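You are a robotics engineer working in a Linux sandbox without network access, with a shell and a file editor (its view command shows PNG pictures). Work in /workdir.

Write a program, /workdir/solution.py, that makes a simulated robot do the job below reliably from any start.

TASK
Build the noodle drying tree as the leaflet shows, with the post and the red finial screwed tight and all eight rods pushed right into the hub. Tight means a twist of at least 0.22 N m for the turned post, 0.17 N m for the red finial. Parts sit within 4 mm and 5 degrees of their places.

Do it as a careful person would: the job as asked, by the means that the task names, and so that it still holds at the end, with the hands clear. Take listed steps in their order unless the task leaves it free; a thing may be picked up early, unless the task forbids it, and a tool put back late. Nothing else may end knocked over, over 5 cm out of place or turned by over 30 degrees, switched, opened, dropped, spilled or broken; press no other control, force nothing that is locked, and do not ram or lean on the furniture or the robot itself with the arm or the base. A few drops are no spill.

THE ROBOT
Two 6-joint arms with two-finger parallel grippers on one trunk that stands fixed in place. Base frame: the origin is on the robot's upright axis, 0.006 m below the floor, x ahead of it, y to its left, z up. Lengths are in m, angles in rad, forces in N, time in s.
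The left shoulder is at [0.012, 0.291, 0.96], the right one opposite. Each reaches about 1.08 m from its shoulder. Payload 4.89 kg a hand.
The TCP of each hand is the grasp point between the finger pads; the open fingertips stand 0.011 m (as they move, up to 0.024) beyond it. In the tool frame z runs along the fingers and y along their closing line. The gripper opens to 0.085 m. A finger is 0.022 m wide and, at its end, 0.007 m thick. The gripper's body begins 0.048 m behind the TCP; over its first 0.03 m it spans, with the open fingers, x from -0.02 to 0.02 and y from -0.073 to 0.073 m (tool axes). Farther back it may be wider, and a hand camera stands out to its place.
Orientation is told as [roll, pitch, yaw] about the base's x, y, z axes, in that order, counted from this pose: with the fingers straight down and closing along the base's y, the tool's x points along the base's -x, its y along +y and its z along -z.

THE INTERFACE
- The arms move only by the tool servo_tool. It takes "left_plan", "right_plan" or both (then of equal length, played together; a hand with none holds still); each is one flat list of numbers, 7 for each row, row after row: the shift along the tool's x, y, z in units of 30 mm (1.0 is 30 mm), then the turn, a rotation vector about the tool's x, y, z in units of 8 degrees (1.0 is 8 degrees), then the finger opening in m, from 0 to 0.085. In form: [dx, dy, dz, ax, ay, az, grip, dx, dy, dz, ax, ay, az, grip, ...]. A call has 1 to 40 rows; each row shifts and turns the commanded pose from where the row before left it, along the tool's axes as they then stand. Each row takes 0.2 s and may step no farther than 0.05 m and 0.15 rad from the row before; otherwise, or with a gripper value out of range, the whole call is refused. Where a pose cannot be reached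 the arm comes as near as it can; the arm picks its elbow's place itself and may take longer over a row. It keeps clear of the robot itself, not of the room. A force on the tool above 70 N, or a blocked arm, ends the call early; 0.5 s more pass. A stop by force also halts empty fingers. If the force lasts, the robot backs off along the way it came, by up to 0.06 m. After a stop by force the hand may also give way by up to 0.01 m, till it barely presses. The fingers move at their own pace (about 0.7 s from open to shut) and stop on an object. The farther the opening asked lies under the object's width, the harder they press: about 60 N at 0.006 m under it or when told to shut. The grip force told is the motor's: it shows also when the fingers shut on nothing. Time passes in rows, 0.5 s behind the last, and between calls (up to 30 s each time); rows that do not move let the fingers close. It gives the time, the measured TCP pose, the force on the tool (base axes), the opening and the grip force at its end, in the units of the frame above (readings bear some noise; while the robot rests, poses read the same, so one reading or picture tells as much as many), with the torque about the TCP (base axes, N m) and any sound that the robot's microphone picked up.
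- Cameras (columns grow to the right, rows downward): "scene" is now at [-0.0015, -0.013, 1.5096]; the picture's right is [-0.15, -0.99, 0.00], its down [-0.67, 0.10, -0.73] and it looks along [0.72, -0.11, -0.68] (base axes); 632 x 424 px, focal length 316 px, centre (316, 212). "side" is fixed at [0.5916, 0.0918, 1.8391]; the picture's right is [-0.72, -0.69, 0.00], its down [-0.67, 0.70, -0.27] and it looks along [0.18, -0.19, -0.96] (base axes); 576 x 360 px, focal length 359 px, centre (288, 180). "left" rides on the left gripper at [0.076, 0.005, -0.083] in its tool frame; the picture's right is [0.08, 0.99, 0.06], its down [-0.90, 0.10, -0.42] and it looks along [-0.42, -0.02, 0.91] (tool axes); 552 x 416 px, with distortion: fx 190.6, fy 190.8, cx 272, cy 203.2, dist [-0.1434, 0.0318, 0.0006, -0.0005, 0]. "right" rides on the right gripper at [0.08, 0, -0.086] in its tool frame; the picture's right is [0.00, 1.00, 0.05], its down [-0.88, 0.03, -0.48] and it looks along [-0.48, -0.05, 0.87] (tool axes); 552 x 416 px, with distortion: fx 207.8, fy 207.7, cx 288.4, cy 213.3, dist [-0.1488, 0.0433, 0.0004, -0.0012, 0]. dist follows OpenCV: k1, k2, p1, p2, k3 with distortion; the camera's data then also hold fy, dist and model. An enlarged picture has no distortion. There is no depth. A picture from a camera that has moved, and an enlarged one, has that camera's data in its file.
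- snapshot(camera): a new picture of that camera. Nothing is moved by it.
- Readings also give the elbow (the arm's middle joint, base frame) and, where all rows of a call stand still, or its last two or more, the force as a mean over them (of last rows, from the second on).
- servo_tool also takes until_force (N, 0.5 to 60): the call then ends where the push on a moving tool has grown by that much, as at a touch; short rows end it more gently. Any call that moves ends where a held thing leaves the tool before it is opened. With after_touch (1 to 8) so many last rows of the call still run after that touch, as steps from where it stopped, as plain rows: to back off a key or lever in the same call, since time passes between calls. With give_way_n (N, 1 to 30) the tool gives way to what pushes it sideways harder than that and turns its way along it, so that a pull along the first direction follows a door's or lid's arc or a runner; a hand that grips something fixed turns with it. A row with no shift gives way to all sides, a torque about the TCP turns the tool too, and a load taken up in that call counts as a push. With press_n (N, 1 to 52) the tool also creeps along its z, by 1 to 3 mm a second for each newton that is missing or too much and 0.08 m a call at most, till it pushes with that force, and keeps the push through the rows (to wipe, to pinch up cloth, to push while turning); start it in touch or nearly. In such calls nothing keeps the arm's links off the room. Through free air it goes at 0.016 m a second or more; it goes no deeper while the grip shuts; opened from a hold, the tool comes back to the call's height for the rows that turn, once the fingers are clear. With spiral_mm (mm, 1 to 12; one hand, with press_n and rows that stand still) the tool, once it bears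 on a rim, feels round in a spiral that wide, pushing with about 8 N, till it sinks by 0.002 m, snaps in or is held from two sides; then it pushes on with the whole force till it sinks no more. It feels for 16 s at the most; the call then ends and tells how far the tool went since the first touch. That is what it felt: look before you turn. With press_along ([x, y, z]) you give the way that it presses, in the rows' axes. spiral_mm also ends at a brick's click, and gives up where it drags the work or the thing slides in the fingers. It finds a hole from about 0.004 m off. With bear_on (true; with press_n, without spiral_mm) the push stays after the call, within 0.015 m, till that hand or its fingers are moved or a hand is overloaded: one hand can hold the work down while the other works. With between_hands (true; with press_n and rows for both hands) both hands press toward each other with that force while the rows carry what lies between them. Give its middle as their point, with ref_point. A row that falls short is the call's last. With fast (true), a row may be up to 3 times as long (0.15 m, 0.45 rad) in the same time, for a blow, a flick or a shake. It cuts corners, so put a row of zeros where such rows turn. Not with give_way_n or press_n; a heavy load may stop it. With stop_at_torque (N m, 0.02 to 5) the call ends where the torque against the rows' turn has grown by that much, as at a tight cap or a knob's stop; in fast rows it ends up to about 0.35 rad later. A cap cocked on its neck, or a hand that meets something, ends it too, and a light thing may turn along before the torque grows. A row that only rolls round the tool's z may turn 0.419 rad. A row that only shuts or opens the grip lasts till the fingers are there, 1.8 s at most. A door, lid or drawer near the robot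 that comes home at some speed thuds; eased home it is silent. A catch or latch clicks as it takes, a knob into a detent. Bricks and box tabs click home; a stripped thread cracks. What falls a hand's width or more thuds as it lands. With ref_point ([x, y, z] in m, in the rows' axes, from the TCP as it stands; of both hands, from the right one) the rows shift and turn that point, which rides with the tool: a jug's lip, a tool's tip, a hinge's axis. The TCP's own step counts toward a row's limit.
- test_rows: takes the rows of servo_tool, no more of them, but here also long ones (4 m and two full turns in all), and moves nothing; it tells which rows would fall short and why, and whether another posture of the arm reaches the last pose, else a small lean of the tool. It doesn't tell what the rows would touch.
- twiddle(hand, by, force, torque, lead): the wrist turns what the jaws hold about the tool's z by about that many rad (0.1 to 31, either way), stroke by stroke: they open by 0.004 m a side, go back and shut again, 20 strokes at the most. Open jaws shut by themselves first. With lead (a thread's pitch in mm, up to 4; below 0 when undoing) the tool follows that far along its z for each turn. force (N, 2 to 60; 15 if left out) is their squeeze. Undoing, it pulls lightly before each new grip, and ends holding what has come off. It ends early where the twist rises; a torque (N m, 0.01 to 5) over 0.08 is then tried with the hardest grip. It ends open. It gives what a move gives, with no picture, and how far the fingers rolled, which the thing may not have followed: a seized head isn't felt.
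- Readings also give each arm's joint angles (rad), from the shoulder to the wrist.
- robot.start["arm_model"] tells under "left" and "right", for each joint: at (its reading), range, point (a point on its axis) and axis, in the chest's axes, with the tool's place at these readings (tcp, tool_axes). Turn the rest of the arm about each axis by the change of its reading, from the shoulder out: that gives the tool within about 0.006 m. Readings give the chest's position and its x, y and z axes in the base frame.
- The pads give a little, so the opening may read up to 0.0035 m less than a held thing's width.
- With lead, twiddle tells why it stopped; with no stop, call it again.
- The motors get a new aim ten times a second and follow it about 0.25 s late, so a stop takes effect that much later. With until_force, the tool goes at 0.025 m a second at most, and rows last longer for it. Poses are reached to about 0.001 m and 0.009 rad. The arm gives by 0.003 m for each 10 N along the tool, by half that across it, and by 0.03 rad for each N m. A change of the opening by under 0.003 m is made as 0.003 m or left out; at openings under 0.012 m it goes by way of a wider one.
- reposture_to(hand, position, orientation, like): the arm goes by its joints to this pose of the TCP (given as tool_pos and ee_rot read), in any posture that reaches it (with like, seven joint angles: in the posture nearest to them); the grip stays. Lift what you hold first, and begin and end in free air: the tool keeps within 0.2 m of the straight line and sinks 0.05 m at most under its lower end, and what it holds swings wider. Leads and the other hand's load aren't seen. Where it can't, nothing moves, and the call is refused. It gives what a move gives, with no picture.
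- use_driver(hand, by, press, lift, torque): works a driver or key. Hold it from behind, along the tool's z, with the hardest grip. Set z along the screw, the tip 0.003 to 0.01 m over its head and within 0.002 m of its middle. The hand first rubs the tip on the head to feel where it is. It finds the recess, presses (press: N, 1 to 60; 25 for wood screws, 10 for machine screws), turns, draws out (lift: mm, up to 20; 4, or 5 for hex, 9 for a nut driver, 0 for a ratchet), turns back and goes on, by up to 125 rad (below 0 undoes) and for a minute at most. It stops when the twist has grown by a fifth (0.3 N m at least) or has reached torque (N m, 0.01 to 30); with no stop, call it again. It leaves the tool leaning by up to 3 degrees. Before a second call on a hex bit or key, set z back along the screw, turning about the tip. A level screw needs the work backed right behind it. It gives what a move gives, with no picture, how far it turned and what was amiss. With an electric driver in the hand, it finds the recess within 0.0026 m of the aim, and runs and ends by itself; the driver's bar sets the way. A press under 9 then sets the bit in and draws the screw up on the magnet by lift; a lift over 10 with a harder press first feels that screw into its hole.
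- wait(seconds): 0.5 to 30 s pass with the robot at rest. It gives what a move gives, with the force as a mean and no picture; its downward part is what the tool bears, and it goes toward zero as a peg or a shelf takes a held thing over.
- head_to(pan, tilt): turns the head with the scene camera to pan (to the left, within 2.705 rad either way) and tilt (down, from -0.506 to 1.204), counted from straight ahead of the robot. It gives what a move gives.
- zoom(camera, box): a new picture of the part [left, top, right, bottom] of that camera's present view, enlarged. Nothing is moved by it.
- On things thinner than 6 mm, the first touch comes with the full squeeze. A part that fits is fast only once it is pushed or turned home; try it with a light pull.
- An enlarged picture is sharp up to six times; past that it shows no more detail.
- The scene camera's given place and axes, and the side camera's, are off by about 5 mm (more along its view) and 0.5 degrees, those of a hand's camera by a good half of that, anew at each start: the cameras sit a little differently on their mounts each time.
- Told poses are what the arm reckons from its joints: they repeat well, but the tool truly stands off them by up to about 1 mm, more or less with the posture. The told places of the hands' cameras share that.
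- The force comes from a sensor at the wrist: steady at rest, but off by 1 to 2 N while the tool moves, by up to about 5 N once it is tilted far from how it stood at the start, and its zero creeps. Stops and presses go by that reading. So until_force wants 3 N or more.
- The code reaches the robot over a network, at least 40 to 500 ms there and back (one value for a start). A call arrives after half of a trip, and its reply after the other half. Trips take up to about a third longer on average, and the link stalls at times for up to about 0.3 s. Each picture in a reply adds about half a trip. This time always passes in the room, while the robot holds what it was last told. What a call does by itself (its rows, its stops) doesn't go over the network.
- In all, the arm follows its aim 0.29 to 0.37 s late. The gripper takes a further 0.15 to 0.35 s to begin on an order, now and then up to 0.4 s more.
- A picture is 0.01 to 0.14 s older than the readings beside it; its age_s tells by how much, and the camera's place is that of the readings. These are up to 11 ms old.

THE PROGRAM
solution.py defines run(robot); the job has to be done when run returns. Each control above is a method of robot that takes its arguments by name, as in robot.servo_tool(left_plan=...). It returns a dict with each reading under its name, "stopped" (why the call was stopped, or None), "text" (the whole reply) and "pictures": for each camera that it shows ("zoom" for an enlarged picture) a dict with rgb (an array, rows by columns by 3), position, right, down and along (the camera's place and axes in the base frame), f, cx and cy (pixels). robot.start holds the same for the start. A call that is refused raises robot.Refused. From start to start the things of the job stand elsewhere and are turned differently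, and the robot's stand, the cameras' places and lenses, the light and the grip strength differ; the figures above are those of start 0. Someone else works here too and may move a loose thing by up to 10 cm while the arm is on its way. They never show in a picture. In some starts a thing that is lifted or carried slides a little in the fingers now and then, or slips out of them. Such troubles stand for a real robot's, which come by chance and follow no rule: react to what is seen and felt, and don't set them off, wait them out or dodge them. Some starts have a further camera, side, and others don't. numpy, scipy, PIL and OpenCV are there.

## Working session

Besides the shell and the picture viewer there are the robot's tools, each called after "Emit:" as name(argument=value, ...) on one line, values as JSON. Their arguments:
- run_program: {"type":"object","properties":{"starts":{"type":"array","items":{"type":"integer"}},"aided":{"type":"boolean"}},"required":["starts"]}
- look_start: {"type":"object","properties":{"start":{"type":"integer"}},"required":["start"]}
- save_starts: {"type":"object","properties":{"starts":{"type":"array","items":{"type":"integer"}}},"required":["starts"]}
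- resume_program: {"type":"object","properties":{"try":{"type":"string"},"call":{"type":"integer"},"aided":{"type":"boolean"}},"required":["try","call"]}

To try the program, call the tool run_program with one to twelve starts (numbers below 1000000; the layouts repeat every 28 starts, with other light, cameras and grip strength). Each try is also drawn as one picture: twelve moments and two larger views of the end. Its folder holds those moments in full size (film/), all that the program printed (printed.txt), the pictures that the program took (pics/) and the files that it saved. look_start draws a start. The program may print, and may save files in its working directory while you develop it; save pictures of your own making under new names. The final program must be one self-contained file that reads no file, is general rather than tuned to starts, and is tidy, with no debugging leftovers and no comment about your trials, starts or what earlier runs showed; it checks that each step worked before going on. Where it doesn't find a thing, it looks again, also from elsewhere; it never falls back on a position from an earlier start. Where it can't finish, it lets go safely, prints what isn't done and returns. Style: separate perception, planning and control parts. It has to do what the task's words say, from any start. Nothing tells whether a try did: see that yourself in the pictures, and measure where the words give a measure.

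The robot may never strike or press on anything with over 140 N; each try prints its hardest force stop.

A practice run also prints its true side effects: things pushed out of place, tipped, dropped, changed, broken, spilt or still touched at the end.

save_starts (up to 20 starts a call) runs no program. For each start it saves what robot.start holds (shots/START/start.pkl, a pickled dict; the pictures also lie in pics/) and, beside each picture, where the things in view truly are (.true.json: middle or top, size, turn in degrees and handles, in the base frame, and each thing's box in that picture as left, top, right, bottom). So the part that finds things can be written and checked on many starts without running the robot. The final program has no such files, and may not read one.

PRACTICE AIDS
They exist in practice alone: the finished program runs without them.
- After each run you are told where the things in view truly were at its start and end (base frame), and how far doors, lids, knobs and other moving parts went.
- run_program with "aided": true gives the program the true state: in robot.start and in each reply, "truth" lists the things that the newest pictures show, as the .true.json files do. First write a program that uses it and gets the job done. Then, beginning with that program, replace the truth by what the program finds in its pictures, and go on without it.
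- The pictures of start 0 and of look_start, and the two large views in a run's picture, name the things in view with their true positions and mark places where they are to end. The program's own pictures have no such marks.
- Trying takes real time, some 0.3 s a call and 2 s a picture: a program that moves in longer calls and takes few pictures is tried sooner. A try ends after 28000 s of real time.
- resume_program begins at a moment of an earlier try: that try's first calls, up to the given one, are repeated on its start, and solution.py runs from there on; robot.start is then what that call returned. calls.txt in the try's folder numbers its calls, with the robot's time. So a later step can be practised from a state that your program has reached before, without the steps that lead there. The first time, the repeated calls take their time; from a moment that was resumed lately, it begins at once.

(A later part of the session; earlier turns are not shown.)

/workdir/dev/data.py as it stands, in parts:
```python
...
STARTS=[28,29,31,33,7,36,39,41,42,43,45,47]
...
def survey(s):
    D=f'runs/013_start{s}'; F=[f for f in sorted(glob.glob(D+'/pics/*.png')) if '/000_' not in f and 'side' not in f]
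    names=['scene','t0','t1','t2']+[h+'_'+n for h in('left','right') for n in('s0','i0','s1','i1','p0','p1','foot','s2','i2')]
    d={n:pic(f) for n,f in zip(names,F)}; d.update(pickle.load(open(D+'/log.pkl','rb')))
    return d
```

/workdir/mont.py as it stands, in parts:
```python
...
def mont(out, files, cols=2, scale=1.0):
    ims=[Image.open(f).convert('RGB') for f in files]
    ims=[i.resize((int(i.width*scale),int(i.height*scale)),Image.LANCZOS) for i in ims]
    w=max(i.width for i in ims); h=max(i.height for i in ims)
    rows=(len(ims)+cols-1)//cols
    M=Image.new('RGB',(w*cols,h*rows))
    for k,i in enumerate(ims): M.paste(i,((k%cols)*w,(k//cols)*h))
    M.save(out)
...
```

View /workdir/tmp/a.png

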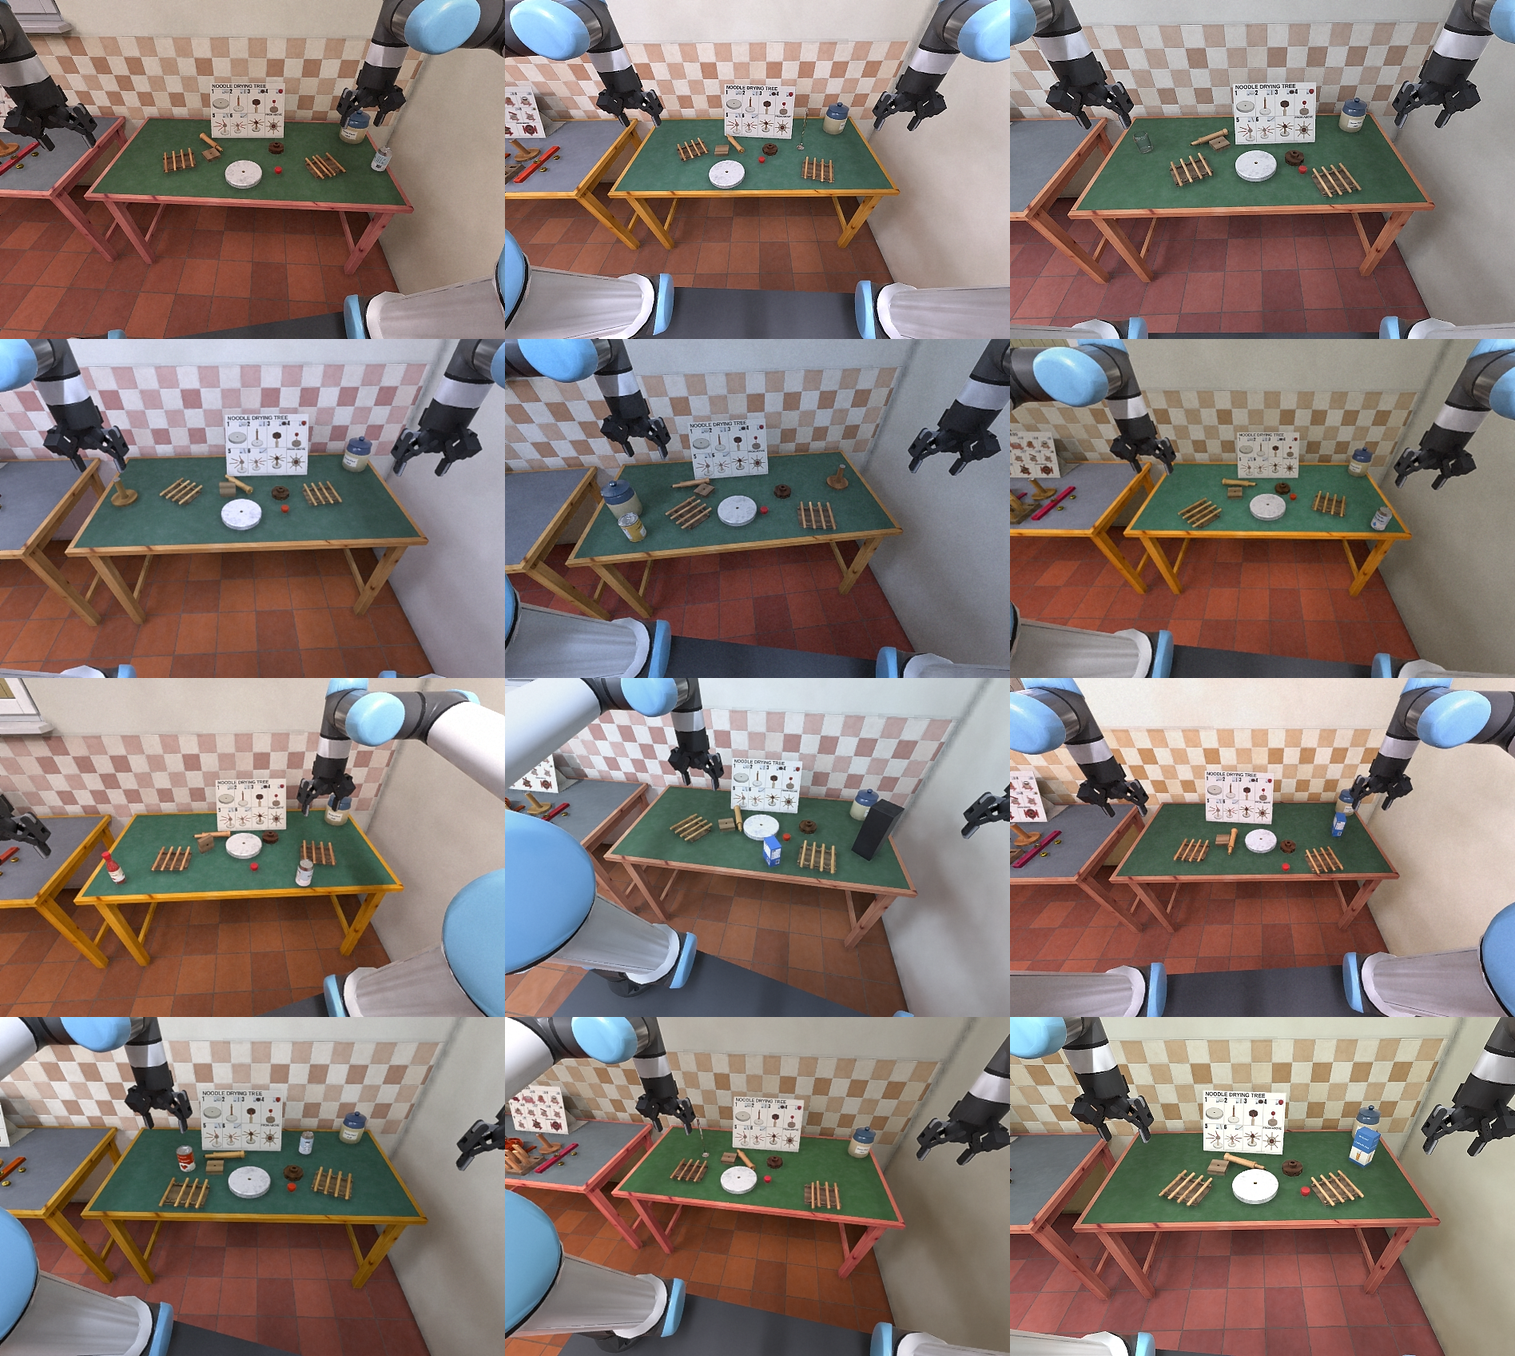

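View /workdir/tmp/b.png

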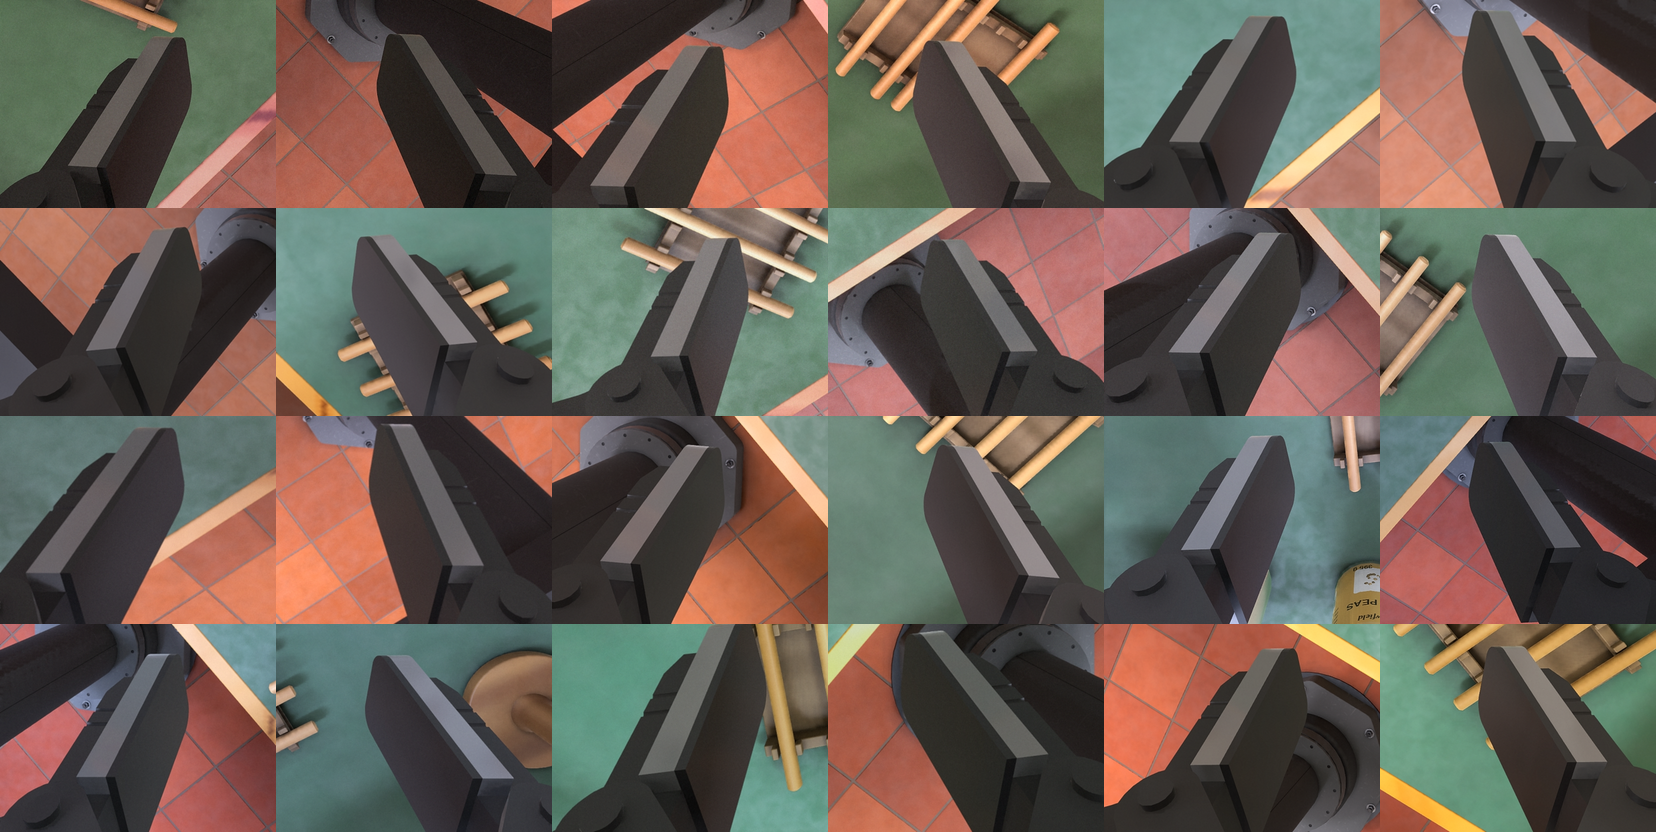

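```bash
cd /workdir && ls -R src dev | head -50 && cat src/*.py
```

```text
dev:
data.py
e1.py
e2.py
e3.py
e4.py
e5.py
e6.py
e7.py
e8.py
kin0.py
lib0.py

src:
00_head.py
10_view.py
30_kin.py
"""Builds the noodle drying tree: post into foot, hub on post, finial on top, eight rods in the hub.

The file has five parts: geometry, perception (pictures to poses), planning (poses to motions),
control (motions to robot calls) and the job, which ties them together step by step.
Poses are 4 x 4 matrices in the base frame; lengths are in m and angles in rad.
"""
import itertools
from collections import namedtuple

import cv2
import numpy as np
from scipy import ndimage
from scipy.optimize import least_squares
from scipy.spatial.transform import Rotation

HANDS = ("left", "right")
OTHER = {"left": "right", "right": "left"}


class Trouble(Exception):
    """A step did not work; the message says why."""


# ======================================================================================
# Geometry
# ======================================================================================

X, Y, UP = np.eye(3)


def unit(v):
    v = np.asarray(v, float)
    return v / np.maximum(np.linalg.norm(v, axis=-1, keepdims=True), 1e-12)


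def norm(v):
    return np.linalg.norm(v, axis=-1)


def heading(angle):
    """The level direction at this angle from the base's x axis."""
    return np.stack([np.cos(angle), np.sin(angle), np.zeros_like(angle, float)], -1)


def bearing(v):
    return np.arctan2(v[..., 1], v[..., 0])


def wrap(angle, period=2 * np.pi):
    return (angle + period / 2) % period - period / 2


def frame(origin, z, x):
    """Poses with the given z axes, and x axes as near to the given ones as can be."""
    origin, z, x = np.broadcast_arrays(np.asarray(origin, float), unit(z), np.asarray(x, float))
    y = unit(np.cross(z, x))
    pose = np.zeros(origin.shape[:-1] + (4, 4))
    pose[..., :3, :] = np.stack([np.cross(y, z), y, z, origin], -1)
    pose[..., 3, 3] = 1
    return pose


def motion(shift=(0, 0, 0), turn=(0, 0, 0), about=(0, 0, 0)):
    """Rigid motions: a turn (rotation vector) about a point, then a shift."""
    shift, turn, about = np.broadcast_arrays(*(np.asarray(a, float) for a in (shift, turn, about)))
    shape = shift.shape[:-1]
    pose = np.zeros(shape + (4, 4))
    pose[..., :3, :3] = Rotation.from_rotvec(turn.reshape(-1, 3).copy()).as_matrix().reshape(shape + (3, 3))
    pose[..., :3, 3] = shift + about - np.einsum("...ij,...j->...i", pose[..., :3, :3], about)
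    pose[..., 3, 3] = 1
    return pose


def inverse(pose):
    return np.linalg.inv(pose)


def apply(pose, points):
    """Points, given in the axes of one pose, in the outer frame."""
    return np.asarray(points) @ pose[:3, :3].T + pose[:3, 3]


def place(pose):
    return pose[..., :3, 3]


def axis(pose, index=2):
    return pose[..., :3, index]


def turn_of(pose):
    return Rotation.from_matrix(pose[..., :3, :3]).as_rotvec()


def turn_between(a, b):
    """The smallest turn that takes direction a to direction b."""
    normal = np.cross(a, b)
    return unit(normal) * np.arctan2(norm(normal), np.sum(a * b, -1))[..., None]


def line(start, end, step, turn_step=0.1):
    """Poses along the straight way from one pose to another, without the first."""
    shift, turn = place(end) - place(start), turn_of(end @ inverse(start))
    count = max(1, int(np.ceil(max(norm(shift) / step, norm(turn) / turn_step))))
    share = np.arange(1, count + 1)[:, None] / count
    return motion(share * shift, share * turn, place(start)) @ start


def combinations(*ranges):
    """Every combination of the values, as one flat array for each range."""
    return [grid.ravel() for grid in np.meshgrid(*ranges, indexing="ij")]


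# ======================================================================================
# Perception
# ======================================================================================

class View:
    """One picture, with its camera's model and the tools' poses when it was taken."""

    def __init__(self, picture, camera, tools, corrections):
        self.camera, self.tools, self.corrections = camera, tools, corrections
        self.rgb = np.ascontiguousarray(picture["rgb"], np.uint8)
        self.size = np.array(self.rgb.shape[1::-1])
        self.told = frame(picture["position"], picture["along"], picture["right"])
        self.f = float(picture["f"])
        self.focal = np.array([self.f, picture.get("fy", self.f)])
        self.centre = np.array([picture["cx"], picture["cy"]]) - 0.5
        self.dist = np.array(picture["dist"], float) if "dist" in picture else None

    @property
    def pose(self):
        return self.told @ self.corrections.get(self.camera, np.eye(4))

    def flatten(self, points):
        """Image-plane coordinates (at focal length 1) and depths of points."""
        local = apply(inverse(self.pose), points)
        return local[..., :2] / np.maximum(local[..., 2:], 0.005), local[..., 2]

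    def to_pixels(self, flat):
        if self.dist is not None:
            k1, k2, p1, p2, k3 = self.dist
            x, y = flat[..., 0], flat[..., 1]
            r2 = np.minimum(x * x + y * y, 6.0)
            radial = 1 + r2 * (k1 + r2 * (k2 + r2 * k3))
            flat = np.stack([x * radial + 2 * p1 * x * y + p2 * (r2 + 2 * x * x),
                             y * radial + 2 * p2 * x * y + p1 * (r2 + 2 * y * y)], -1)
        return flat * self.focal + self.centre

    def project(self, points):
        flat, depth = self.flatten(points)
        return np.where(depth[..., None] > 0.01, self.to_pixels(flat), -1e4)

    def shows(self, pixels, border=0.0):
        return np.all((pixels >= border) & (pixels <= self.size - 1 - border), -1)

    def rays(self, pixels):
        flat = (np.asarray(pixels, float) - self.centre) / self.focal
        if self.dist is not None:
            for _ in range(40):
                flat = flat + 0.6 * (pixels - self.to_pixels(flat)) / self.focal
        return unit(np.concatenate([flat, np.ones_like(flat[..., :1])], -1)) @ self.pose[:3, :3].T

    def on_level(self, pixels, height):
        """Where the pixels' rays meet the level plane at this height."""
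        rays, eye = self.rays(pixels), place(self.pose)
        return eye + rays * (height - eye[2]) / np.minimum(rays[..., 2:], -1e-3)


def sample(image, pixels, outside=0):
    """Bilinear samples of an image at a two-dimensional array of pixel positions."""
    pixels = np.clip(pixels, -10, 1e4).astype(np.float32)
    return cv2.remap(image, pixels, None, cv2.INTER_LINEAR, borderValue=[outside] * 3)


# ======================================================================================
# Planning
# ======================================================================================

class Arm:
    """Kinematics of one arm, in its elbow-up, wrist-out posture.

    A posture is six joint angles. The right arm is reckoned as the mirror image of the left.
    """

    REAL_JOINTS = [0, 1, 3, 4, 5, 6]

    def __init__(self, hand, model, chest):
        self.mirror = np.diag([1.0, 1.0 if hand == "left" else -1.0, 1.0, 1.0])
        point = np.array(model["point"])
        across = unit(model["axis"][1])
        self.base = point[0] + chest
        self.upper, self.fore = (norm(np.cross(point[b] - point[a], across)) for a, b in ((1, 3), (3, 4)))
        self.offset = abs((point[5] - point[0]) @ across)
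        self.wrist = abs((point[6] - point[5]) @ unit(model["axis"][5]))
        self.tool = abs((model["tcp"] - point[5]) @ unit(model["axis"][6]))
        self.low, self.high = np.array(model["range"])[self.REAL_JOINTS].T + [[0.06], [-0.06]]
        self.low[4], self.high[4] = 0.3, np.pi - 0.3

    def links(self, q):
        """Shoulder, elbow and both wrist points, then the arm plane's normal, wrist axis and tool axis."""
        out = heading(-q[..., 0])
        across = np.cross(UP, out)

        def in_plane(from_upright):
            return np.sin(from_upright)[..., None] * out + np.cos(from_upright)[..., None] * UP

        flip = np.diag(self.mirror)[:3]
        shoulder = self.base * flip - self.offset * across
        elbow = shoulder + self.upper * in_plane(q[..., 1])
        first = elbow + self.fore * in_plane(q[..., 1] + q[..., 2])
        wrist_axis = in_plane(q[..., 1] + q[..., 2] - q[..., 3] + np.pi / 2)
        tool_axis = np.sin(q[..., 4:5]) * np.cross(across, wrist_axis) - np.cos(q[..., 4:5]) * across
        second = first + self.wrist * wrist_axis
        return [v * flip for v in (shoulder, elbow, first, second, across, wrist_axis, tool_axis)]

    def forward(self, q):
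        *_, second, _, wrist_axis, z = self.links(q)
        side = np.cross(z, wrist_axis) * self.mirror[1, 1]
        return frame(second + self.tool * z, z, np.sin(q[..., 5:]) * side - np.cos(q[..., 5:]) * wrist_axis)

    def solve(self, pose):
        """Postures for tool poses; NaN where there is none."""
        pose = self.mirror @ motion(-self.base) @ pose @ self.mirror
        z = axis(pose)
        second = place(pose) - self.tool * z
        with np.errstate(invalid="ignore"):
            swing = bearing(second) + np.arcsin(self.offset / norm(second[..., :2]))
            out = heading(swing)
            across = np.cross(UP, out)
            wrist_axis = unit(np.cross(z, across))
            first = second - self.wrist * wrist_axis
            ahead, above = np.sum(first * out, -1), first[..., 2]
            bend = np.arccos((ahead ** 2 + above ** 2 - self.upper ** 2 - self.fore ** 2)
                             / (2 * self.upper * self.fore))
            lift = np.arctan2(ahead, above) - np.arctan2(self.fore * np.sin(bend),
                                                         self.upper + self.fore * np.cos(bend))
            pitch = lift + bend - np.arctan2(-wrist_axis[..., 2], np.sum(wrist_axis * out, -1))
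            yaw = np.arccos(np.clip(-np.sum(z * across, -1), -1, 1))
            roll = np.arctan2(-np.sum(wrist_axis * axis(pose, 1), -1), -np.sum(wrist_axis * axis(pose, 0), -1))
            q = np.stack([-swing, lift, bend, pitch, yaw, roll], -1)
            return np.where(np.all((q >= self.low) & (q <= self.high), -1, keepdims=True), q, np.nan)
```

```bash
cd /workdir && cat dev/e8.py dev/data.py truths.py mont.py last.sh && ls runs shots
```

```text
DOWNF=frame([0,0,0],-UP,-X)
class R0:
    def __init__(s,robot):
        s.r=robot; s.last=robot.start; s.grip={h:0.085 for h in HANDS}
        s.arms={h:Arm(h,robot.start['arm_model'][h],np.array(robot.start['chest position'])) for h in HANDS}
        s.v={c:View(p,c,{},{}) for c,p in robot.start['pictures'].items()}
        s.mount={h:inverse(s.pose(h))@s.v[h].told for h in HANDS}
    def pose(s,h): return motion(s.last[h+'_tool_pos'],Rotation.from_euler('xyz',s.last[h+'_ee_rot']).as_rotvec())@DOWNF
    def follow(s,h,poses):
        d=inverse(np.concatenate([[s.pose(h)],poses[:-1]]))@poses
        rows=np.c_[place(d)/.03,turn_of(d)/np.radians(8),np.full(len(d),s.grip[h])]
        for i in range(0,len(rows),40): s.last=s.r.servo_tool(**{h+'_plan':rows[i:i+40].ravel().tolist()})
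    def go(s,h,T):
        a=s.arms[h]; q0=a.solve(s.pose(h)); q1=a.solve(T)
        n=2
        while 1:
            P=a.forward(q0+(q1-q0)*np.linspace(0,1,n)[:,None]); d=inverse(P[:-1])@P[1:]
            if norm(place(d)).max()<.045 and norm(turn_of(d)).max()<.14: break
            n+=1
        s.follow(h,np.concatenate([P[1:],P[-1:]]))
    def zoom(s,c,P,half):
        v=s.v[c]
        if c in HANDS: v.told=s.pose(c)@s.mount[c]
        px=v.project(P+half*np.r_[np.eye(3),-np.eye(3)]); lo,hi=px.min(0),px.max(0)
        size=v.size*min(1,max(((hi-lo)/v.size).max(),1/6)); lo=np.clip((lo+hi-size)/2,0,v.size-size)
        return s.r.zoom(camera=c,box=[int(x) for x in np.r_[lo,lo+size]])
def run(robot):
    import pickle
    b=R0(robot)
    for h in HANDS:
        T=b.pose(h); b.follow(h,line(T,motion([0,0,1.17-T[2,3]])@T,.04))
    for h,m in zip(HANDS,(1,-1)): b.go(h,frame([.48,.36*m,1.2],-UP,-X))
    r=robot.snapshot(camera='scene'); T=r['truth']
    foot=np.array([t for t in T if 'foot' in t['name']][0]['centre'])+[0,0,.015]
    side=np.cross(UP,unit(foot*[1,1,0]))
    for k in(-1,0,1): b.zoom('scene',foot+k*.36*side+[.08,0,0],.27)
    log={'truth':T+(robot.snapshot(camera='side')['truth'] if 'side' in b.v else []),'tools':[],'start':{k:v for k,v in robot.start.items() if k!='pictures'}}
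    for h,m in zip(HANDS,(1,-1)):
        a=b.arms[h]
        for k,(aim,yaw) in enumerate(((foot+m*side*.3,0.),(foot+m*side*.15+[.15,0,0],2.6),(foot,-1.6))):
            sh,tl,yw=combinations(np.arange(0,.5,.03),[0],yaw+np.array([0,.3,-.3]))
            u=unit((aim-a.base)*[1,1,0]); eye=aim-sh[:,None]*u; eye[:,2]=1.22
            cam=frame(eye,(aim+foot)/2-eye,heading(bearing(u)+np.pi/2+m*yw))@motion(turn=[-.3,0,0])
            tool=cam@inverse(b.mount[h]); q=a.solve(tool)
            ok=np.flatnonzero(q[:,2]>.4)
            b.go(h,tool[ok[0]])
            robot.snapshot(camera=h); b.zoom(h,foot,.02); log['tools'].append((h,b.pose(h),b.last[h+'_opening']))
            if k==1:
                for y in(-1,1): b.zoom(h,apply(b.pose(h),[0,y*.045,-.003]),.02)
                b.zoom(h,foot,.11)
        b.go(h,frame([.48,.36*m,1.2],-UP,-X))
    pickle.dump(log,open('log.pkl','wb'))
import glob,json,pickle,numpy as np
from PIL import Image
STARTS=[28,29,31,33,7,36,39,41,42,43,45,47]
def pic(f):
    p=json.load(open(f[:-3]+'json')); p['rgb']=np.array(Image.open(f).convert('RGB')); p['file']=f; return p
def survey(s):
    D=f'runs/013_start{s}'; F=[f for f in sorted(glob.glob(D+'/pics/*.png')) if '/000_' not in f and 'side' not in f]
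    names=['scene','t0','t1','t2']+[h+'_'+n for h in('left','right') for n in('s0','i0','s1','i1','p0','p1','foot','s2','i2')]
    d={n:pic(f) for n,f in zip(names,F)}; d.update(pickle.load(open(D+'/log.pkl','rb')))
    return d
import json,glob,pickle,sys
def truth(s):
    T={}
    for f in glob.glob(f'shots/{s}/pics/*.true.json'):
        for t in json.load(open(f))['things']:
            T[(t['name'],tuple(t['centre']))]=t
    return list(T.values())
if __name__=='__main__':
  for s in map(int,sys.argv[1:]):
    try: st=pickle.load(open(f'shots/{s}/start.pkl','rb'))
    except Exception as e: continue
    print('START',s,list(st['pictures']),st['left_tool_pos'],st['right_tool_pos'],st['head pan, tilt'])
    T=truth(s)
    for t in sorted(T,key=lambda t:(t['name'],t['centre'][1])):
        if t['name']!='drying rod': print('   ',t['name'][:12],t['centre'],t['size'],t['yaw'],t['tilt'],t['foot_top_z'])
    R=[t for t in sorted(T,key=lambda t:t['centre'][1]) if t['name']=='drying rod']
    if R: print('    rods',R[0]['size'],R[0]['centre'][2],[(t['centre'][0],t['centre'][1],int(t['yaw'])) for t in R])
import sys
from PIL import Image
def mont(out, files, cols=2, scale=1.0):
    ims=[Image.open(f).convert('RGB') for f in files]
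    ims=[i.resize((int(i.width*scale),int(i.height*scale)),Image.LANCZOS) for i in ims]
    w=max(i.width for i in ims); h=max(i.height for i in ims)
    rows=(len(ims)+cols-1)//cols
    M=Image.new('RGB',(w*cols,h*rows))
    for k,i in enumerate(ims): M.paste(i,((k%cols)*w,(k//cols)*h))
    M.save(out)
if __name__=='__main__':
    mont(sys.argv[1], sys.argv[4:], int(sys.argv[2]), float(sys.argv[3]))
D=$(ls -d runs/* | tail -1); echo $D; tail -1 $D/calls.txt
runs:
002_start0
003_start16
004_start16
005_start16
006_start16
007_start16
008_start16
009_start16
010_start16
011_start16
012_start16
013_start28
013_start29
013_start31
013_start33
013_start36
013_start39
013_start41
013_start42
013_start43
013_start45
013_start47
013_start7

shots:
0
1
10
11
13
14
15
16
17
18
19
2
3
4
5
6
7
8
9
```

```bash
cd /workdir && python3 - <<'E'
import sys; sys.path.insert(0,'dev')
from data import *
from mont import mont
mont('tmp/a.png',[survey(s)['scene']['file'] for s in STARTS],3,1.0)
d=survey(28)
for k,v in d.items():
    if isinstance(v,dict) and 'rgb' in v: print(k,v['rgb'].shape,v['f'])
print(d['truth'][:3])
E
```

```text
scene (424, 632, 3) 281.8
t0 (424, 632, 3) 1076.6
t1 (424, 632, 3) 1060.3
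t2 (424, 632, 3) 1054.0
left_s0 (416, 552, 3) 172.3
left_i0 (417, 552, 3) 974.9
left_s1 (416, 552, 3) 172.3
left_i1 (417, 552, 3) 948.0
left_p0 (417, 552, 3) 905.1
left_p1 (417, 552, 3) 869.5
left_foot (417, 552, 3) 951.0
left_s2 (416, 552, 3) 172.3
left_i2 (417, 552, 3) 992.1
right_s0 (416, 552, 3) 184.7
right_i0 (417, 552, 3) 1010.4
right_s1 (416, 552, 3) 184.7
right_i1 (417, 552, 3) 1040.8
right_p0 (417, 552, 3) 985.7
right_p1 (417, 552, 3) 990.7
right_foot (417, 552, 3) 1024.0
right_s2 (416, 552, 3) 184.7
right_i2 (417, 552, 3) 1052.2
[{'name': 'marble foot', 'centre': [0.792, -0.066, 0.76], 'size': [0.178, 0.178, 0.028], 'yaw': 105.0, 'tilt': 0, 'foot_top_z': [0.746, 0.774]}, {'name': 'eight-sided hub', 'centre': [0.978, -0.266, 0.767], 'size': [0.082, 0.082, 0.041], 'yaw': -57.0, 'tilt': 0, 'foot_top_z': [0.746, 0.788]}, {'name': 'drying rod', 'centre': [0.921, 0.318, 0.769], 'size': [0.011, 0.011, 0.159], 'yaw': 101.0, 'tilt': 90, 'foot_top_z': [0.762, 0.775]}]
```

View /workdir/tmp/a.png

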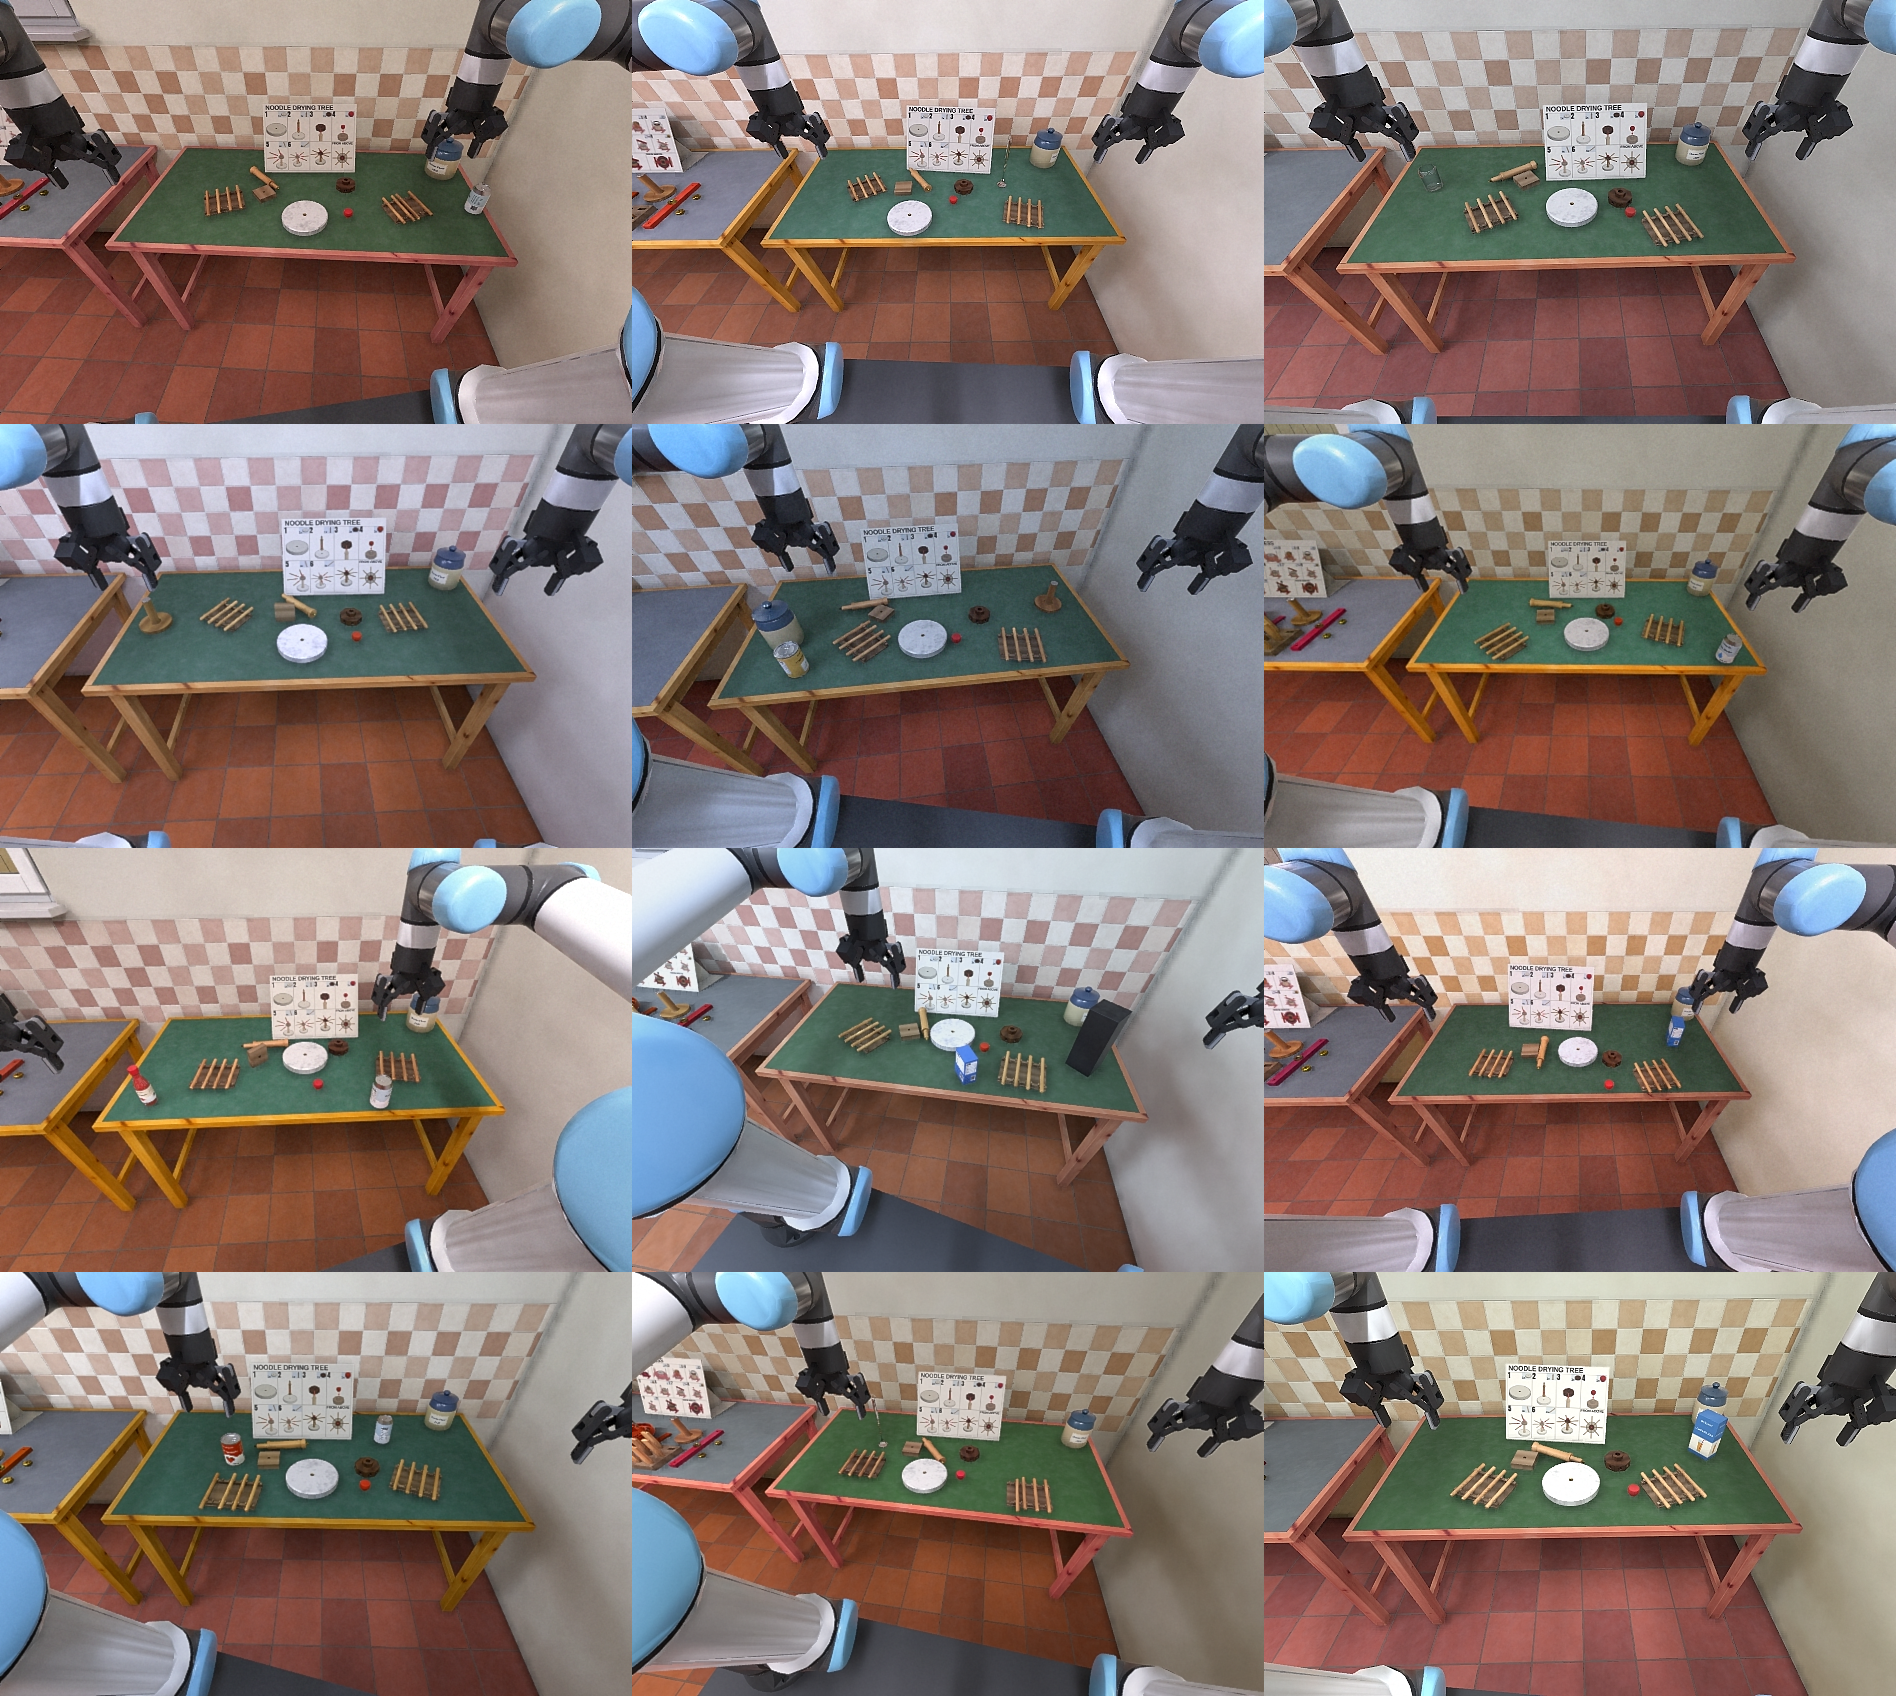

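```bash
cd /workdir && python3 - <<'E'
import sys; sys.path.insert(0,'dev')
from data import *
from mont import mont
d=survey(39)
mont('tmp/a.png',[d[k]['file'] for k in 't0 t1 t2 left_s0 left_s1 left_foot left_i0 left_p0 right_s0'.split()],3,1.0)
E
ls runs/00[3-9]_start16/pics/*.png runs/01[0-2]_start16/pics/*.png | grep -v /000_ | sed 's/runs.//; s/_start16.pics//' | tr '\n' ' '
```

```text
003/002_left.png 003/003_zoom.png 003/005_left.png 003/006_zoom.png 003/009_right.png 003/010_zoom.png 003/013_right.png 003/014_zoom.png 003/016_right.png 003/020_scene.png 003/021_zoom.png 003/022_scene.png 003/023_zoom.png 003/025_scene.png 004/002_left.png 004/003_zoom.png 004/009_left.png 004/013_scene.png 004/014_zoom.png 004/015_scene.png 004/016_zoom.png 004/017_scene.png 004/018_zoom.png 004/021_right.png 004/022_zoom.png 004/023_left.png 004/024_zoom.png 004/025_scene.png 004/026_zoom.png 004/030_scene.png 004/031_zoom.png 004/037_right.png 004/038_right.png 004/039_zoom.png 004/040_scene.png 004/041_zoom.png 005/043_zoom.png 005/057_left.png 006/059_left.png 006/066_scene.png 006/067_left.png 006/068_zoom.png 006/070_scene.png 006/073_scene.png 006/074_left.png 006/075_zoom.png 006/078_scene.png 006/079_left.png 006/080_zoom.png 006/083_scene.png 006/084_left.png 006/085_zoom.png 006/088_scene.png 006/089_left.png 006/090_zoom.png 007/093_zoom.png 007/100_right.png 007/101_zoom.png 007/108_right.png 007/109_zoom.png 007/110_left.png 007/111_zoom.png 007/114_scene.png 007/116_scene.png 007/119_right.png 007/120_zoom.png 007/121_left.png 007/122_zoom.png 007/125_right.png 007/126_zoom.png 007/132_right.png 007/133_zoom.png 007/134_left.png 007/135_zoom.png 007/137_scene.png 007/139_scene.png 007/142_scene.png 007/145_scene.png 007/146_left.png 007/147_zoom.png 008/149_zoom.png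 008/153_scene.png 008/154_left.png 008/155_zoom.png 008/161_left.png 008/165_left.png 008/168_left.png 008/169_right.png 008/170_scene.png 008/171_zoom.png 009/173_zoom.png 009/180_left.png 009/185_left.png 009/190_left.png 009/195_left.png 009/200_left.png 009/203_left.png 009/204_scene.png 009/205_zoom.png 009/219_left.png 010/174_zoom.png 010/181_left.png 010/186_left.png 010/189_left.png 010/203_left.png 010/205_left.png 011/174_zoom.png 011/178_left.png 011/181_right.png 012/174_zoom.png 012/178_left.png 012/180_left.png 012/182_left.png 012/185_left.png 012/189_left.png 012/192_left.png 012/193_scene.png 012/194_zoom.png 012/204_left.png 
```

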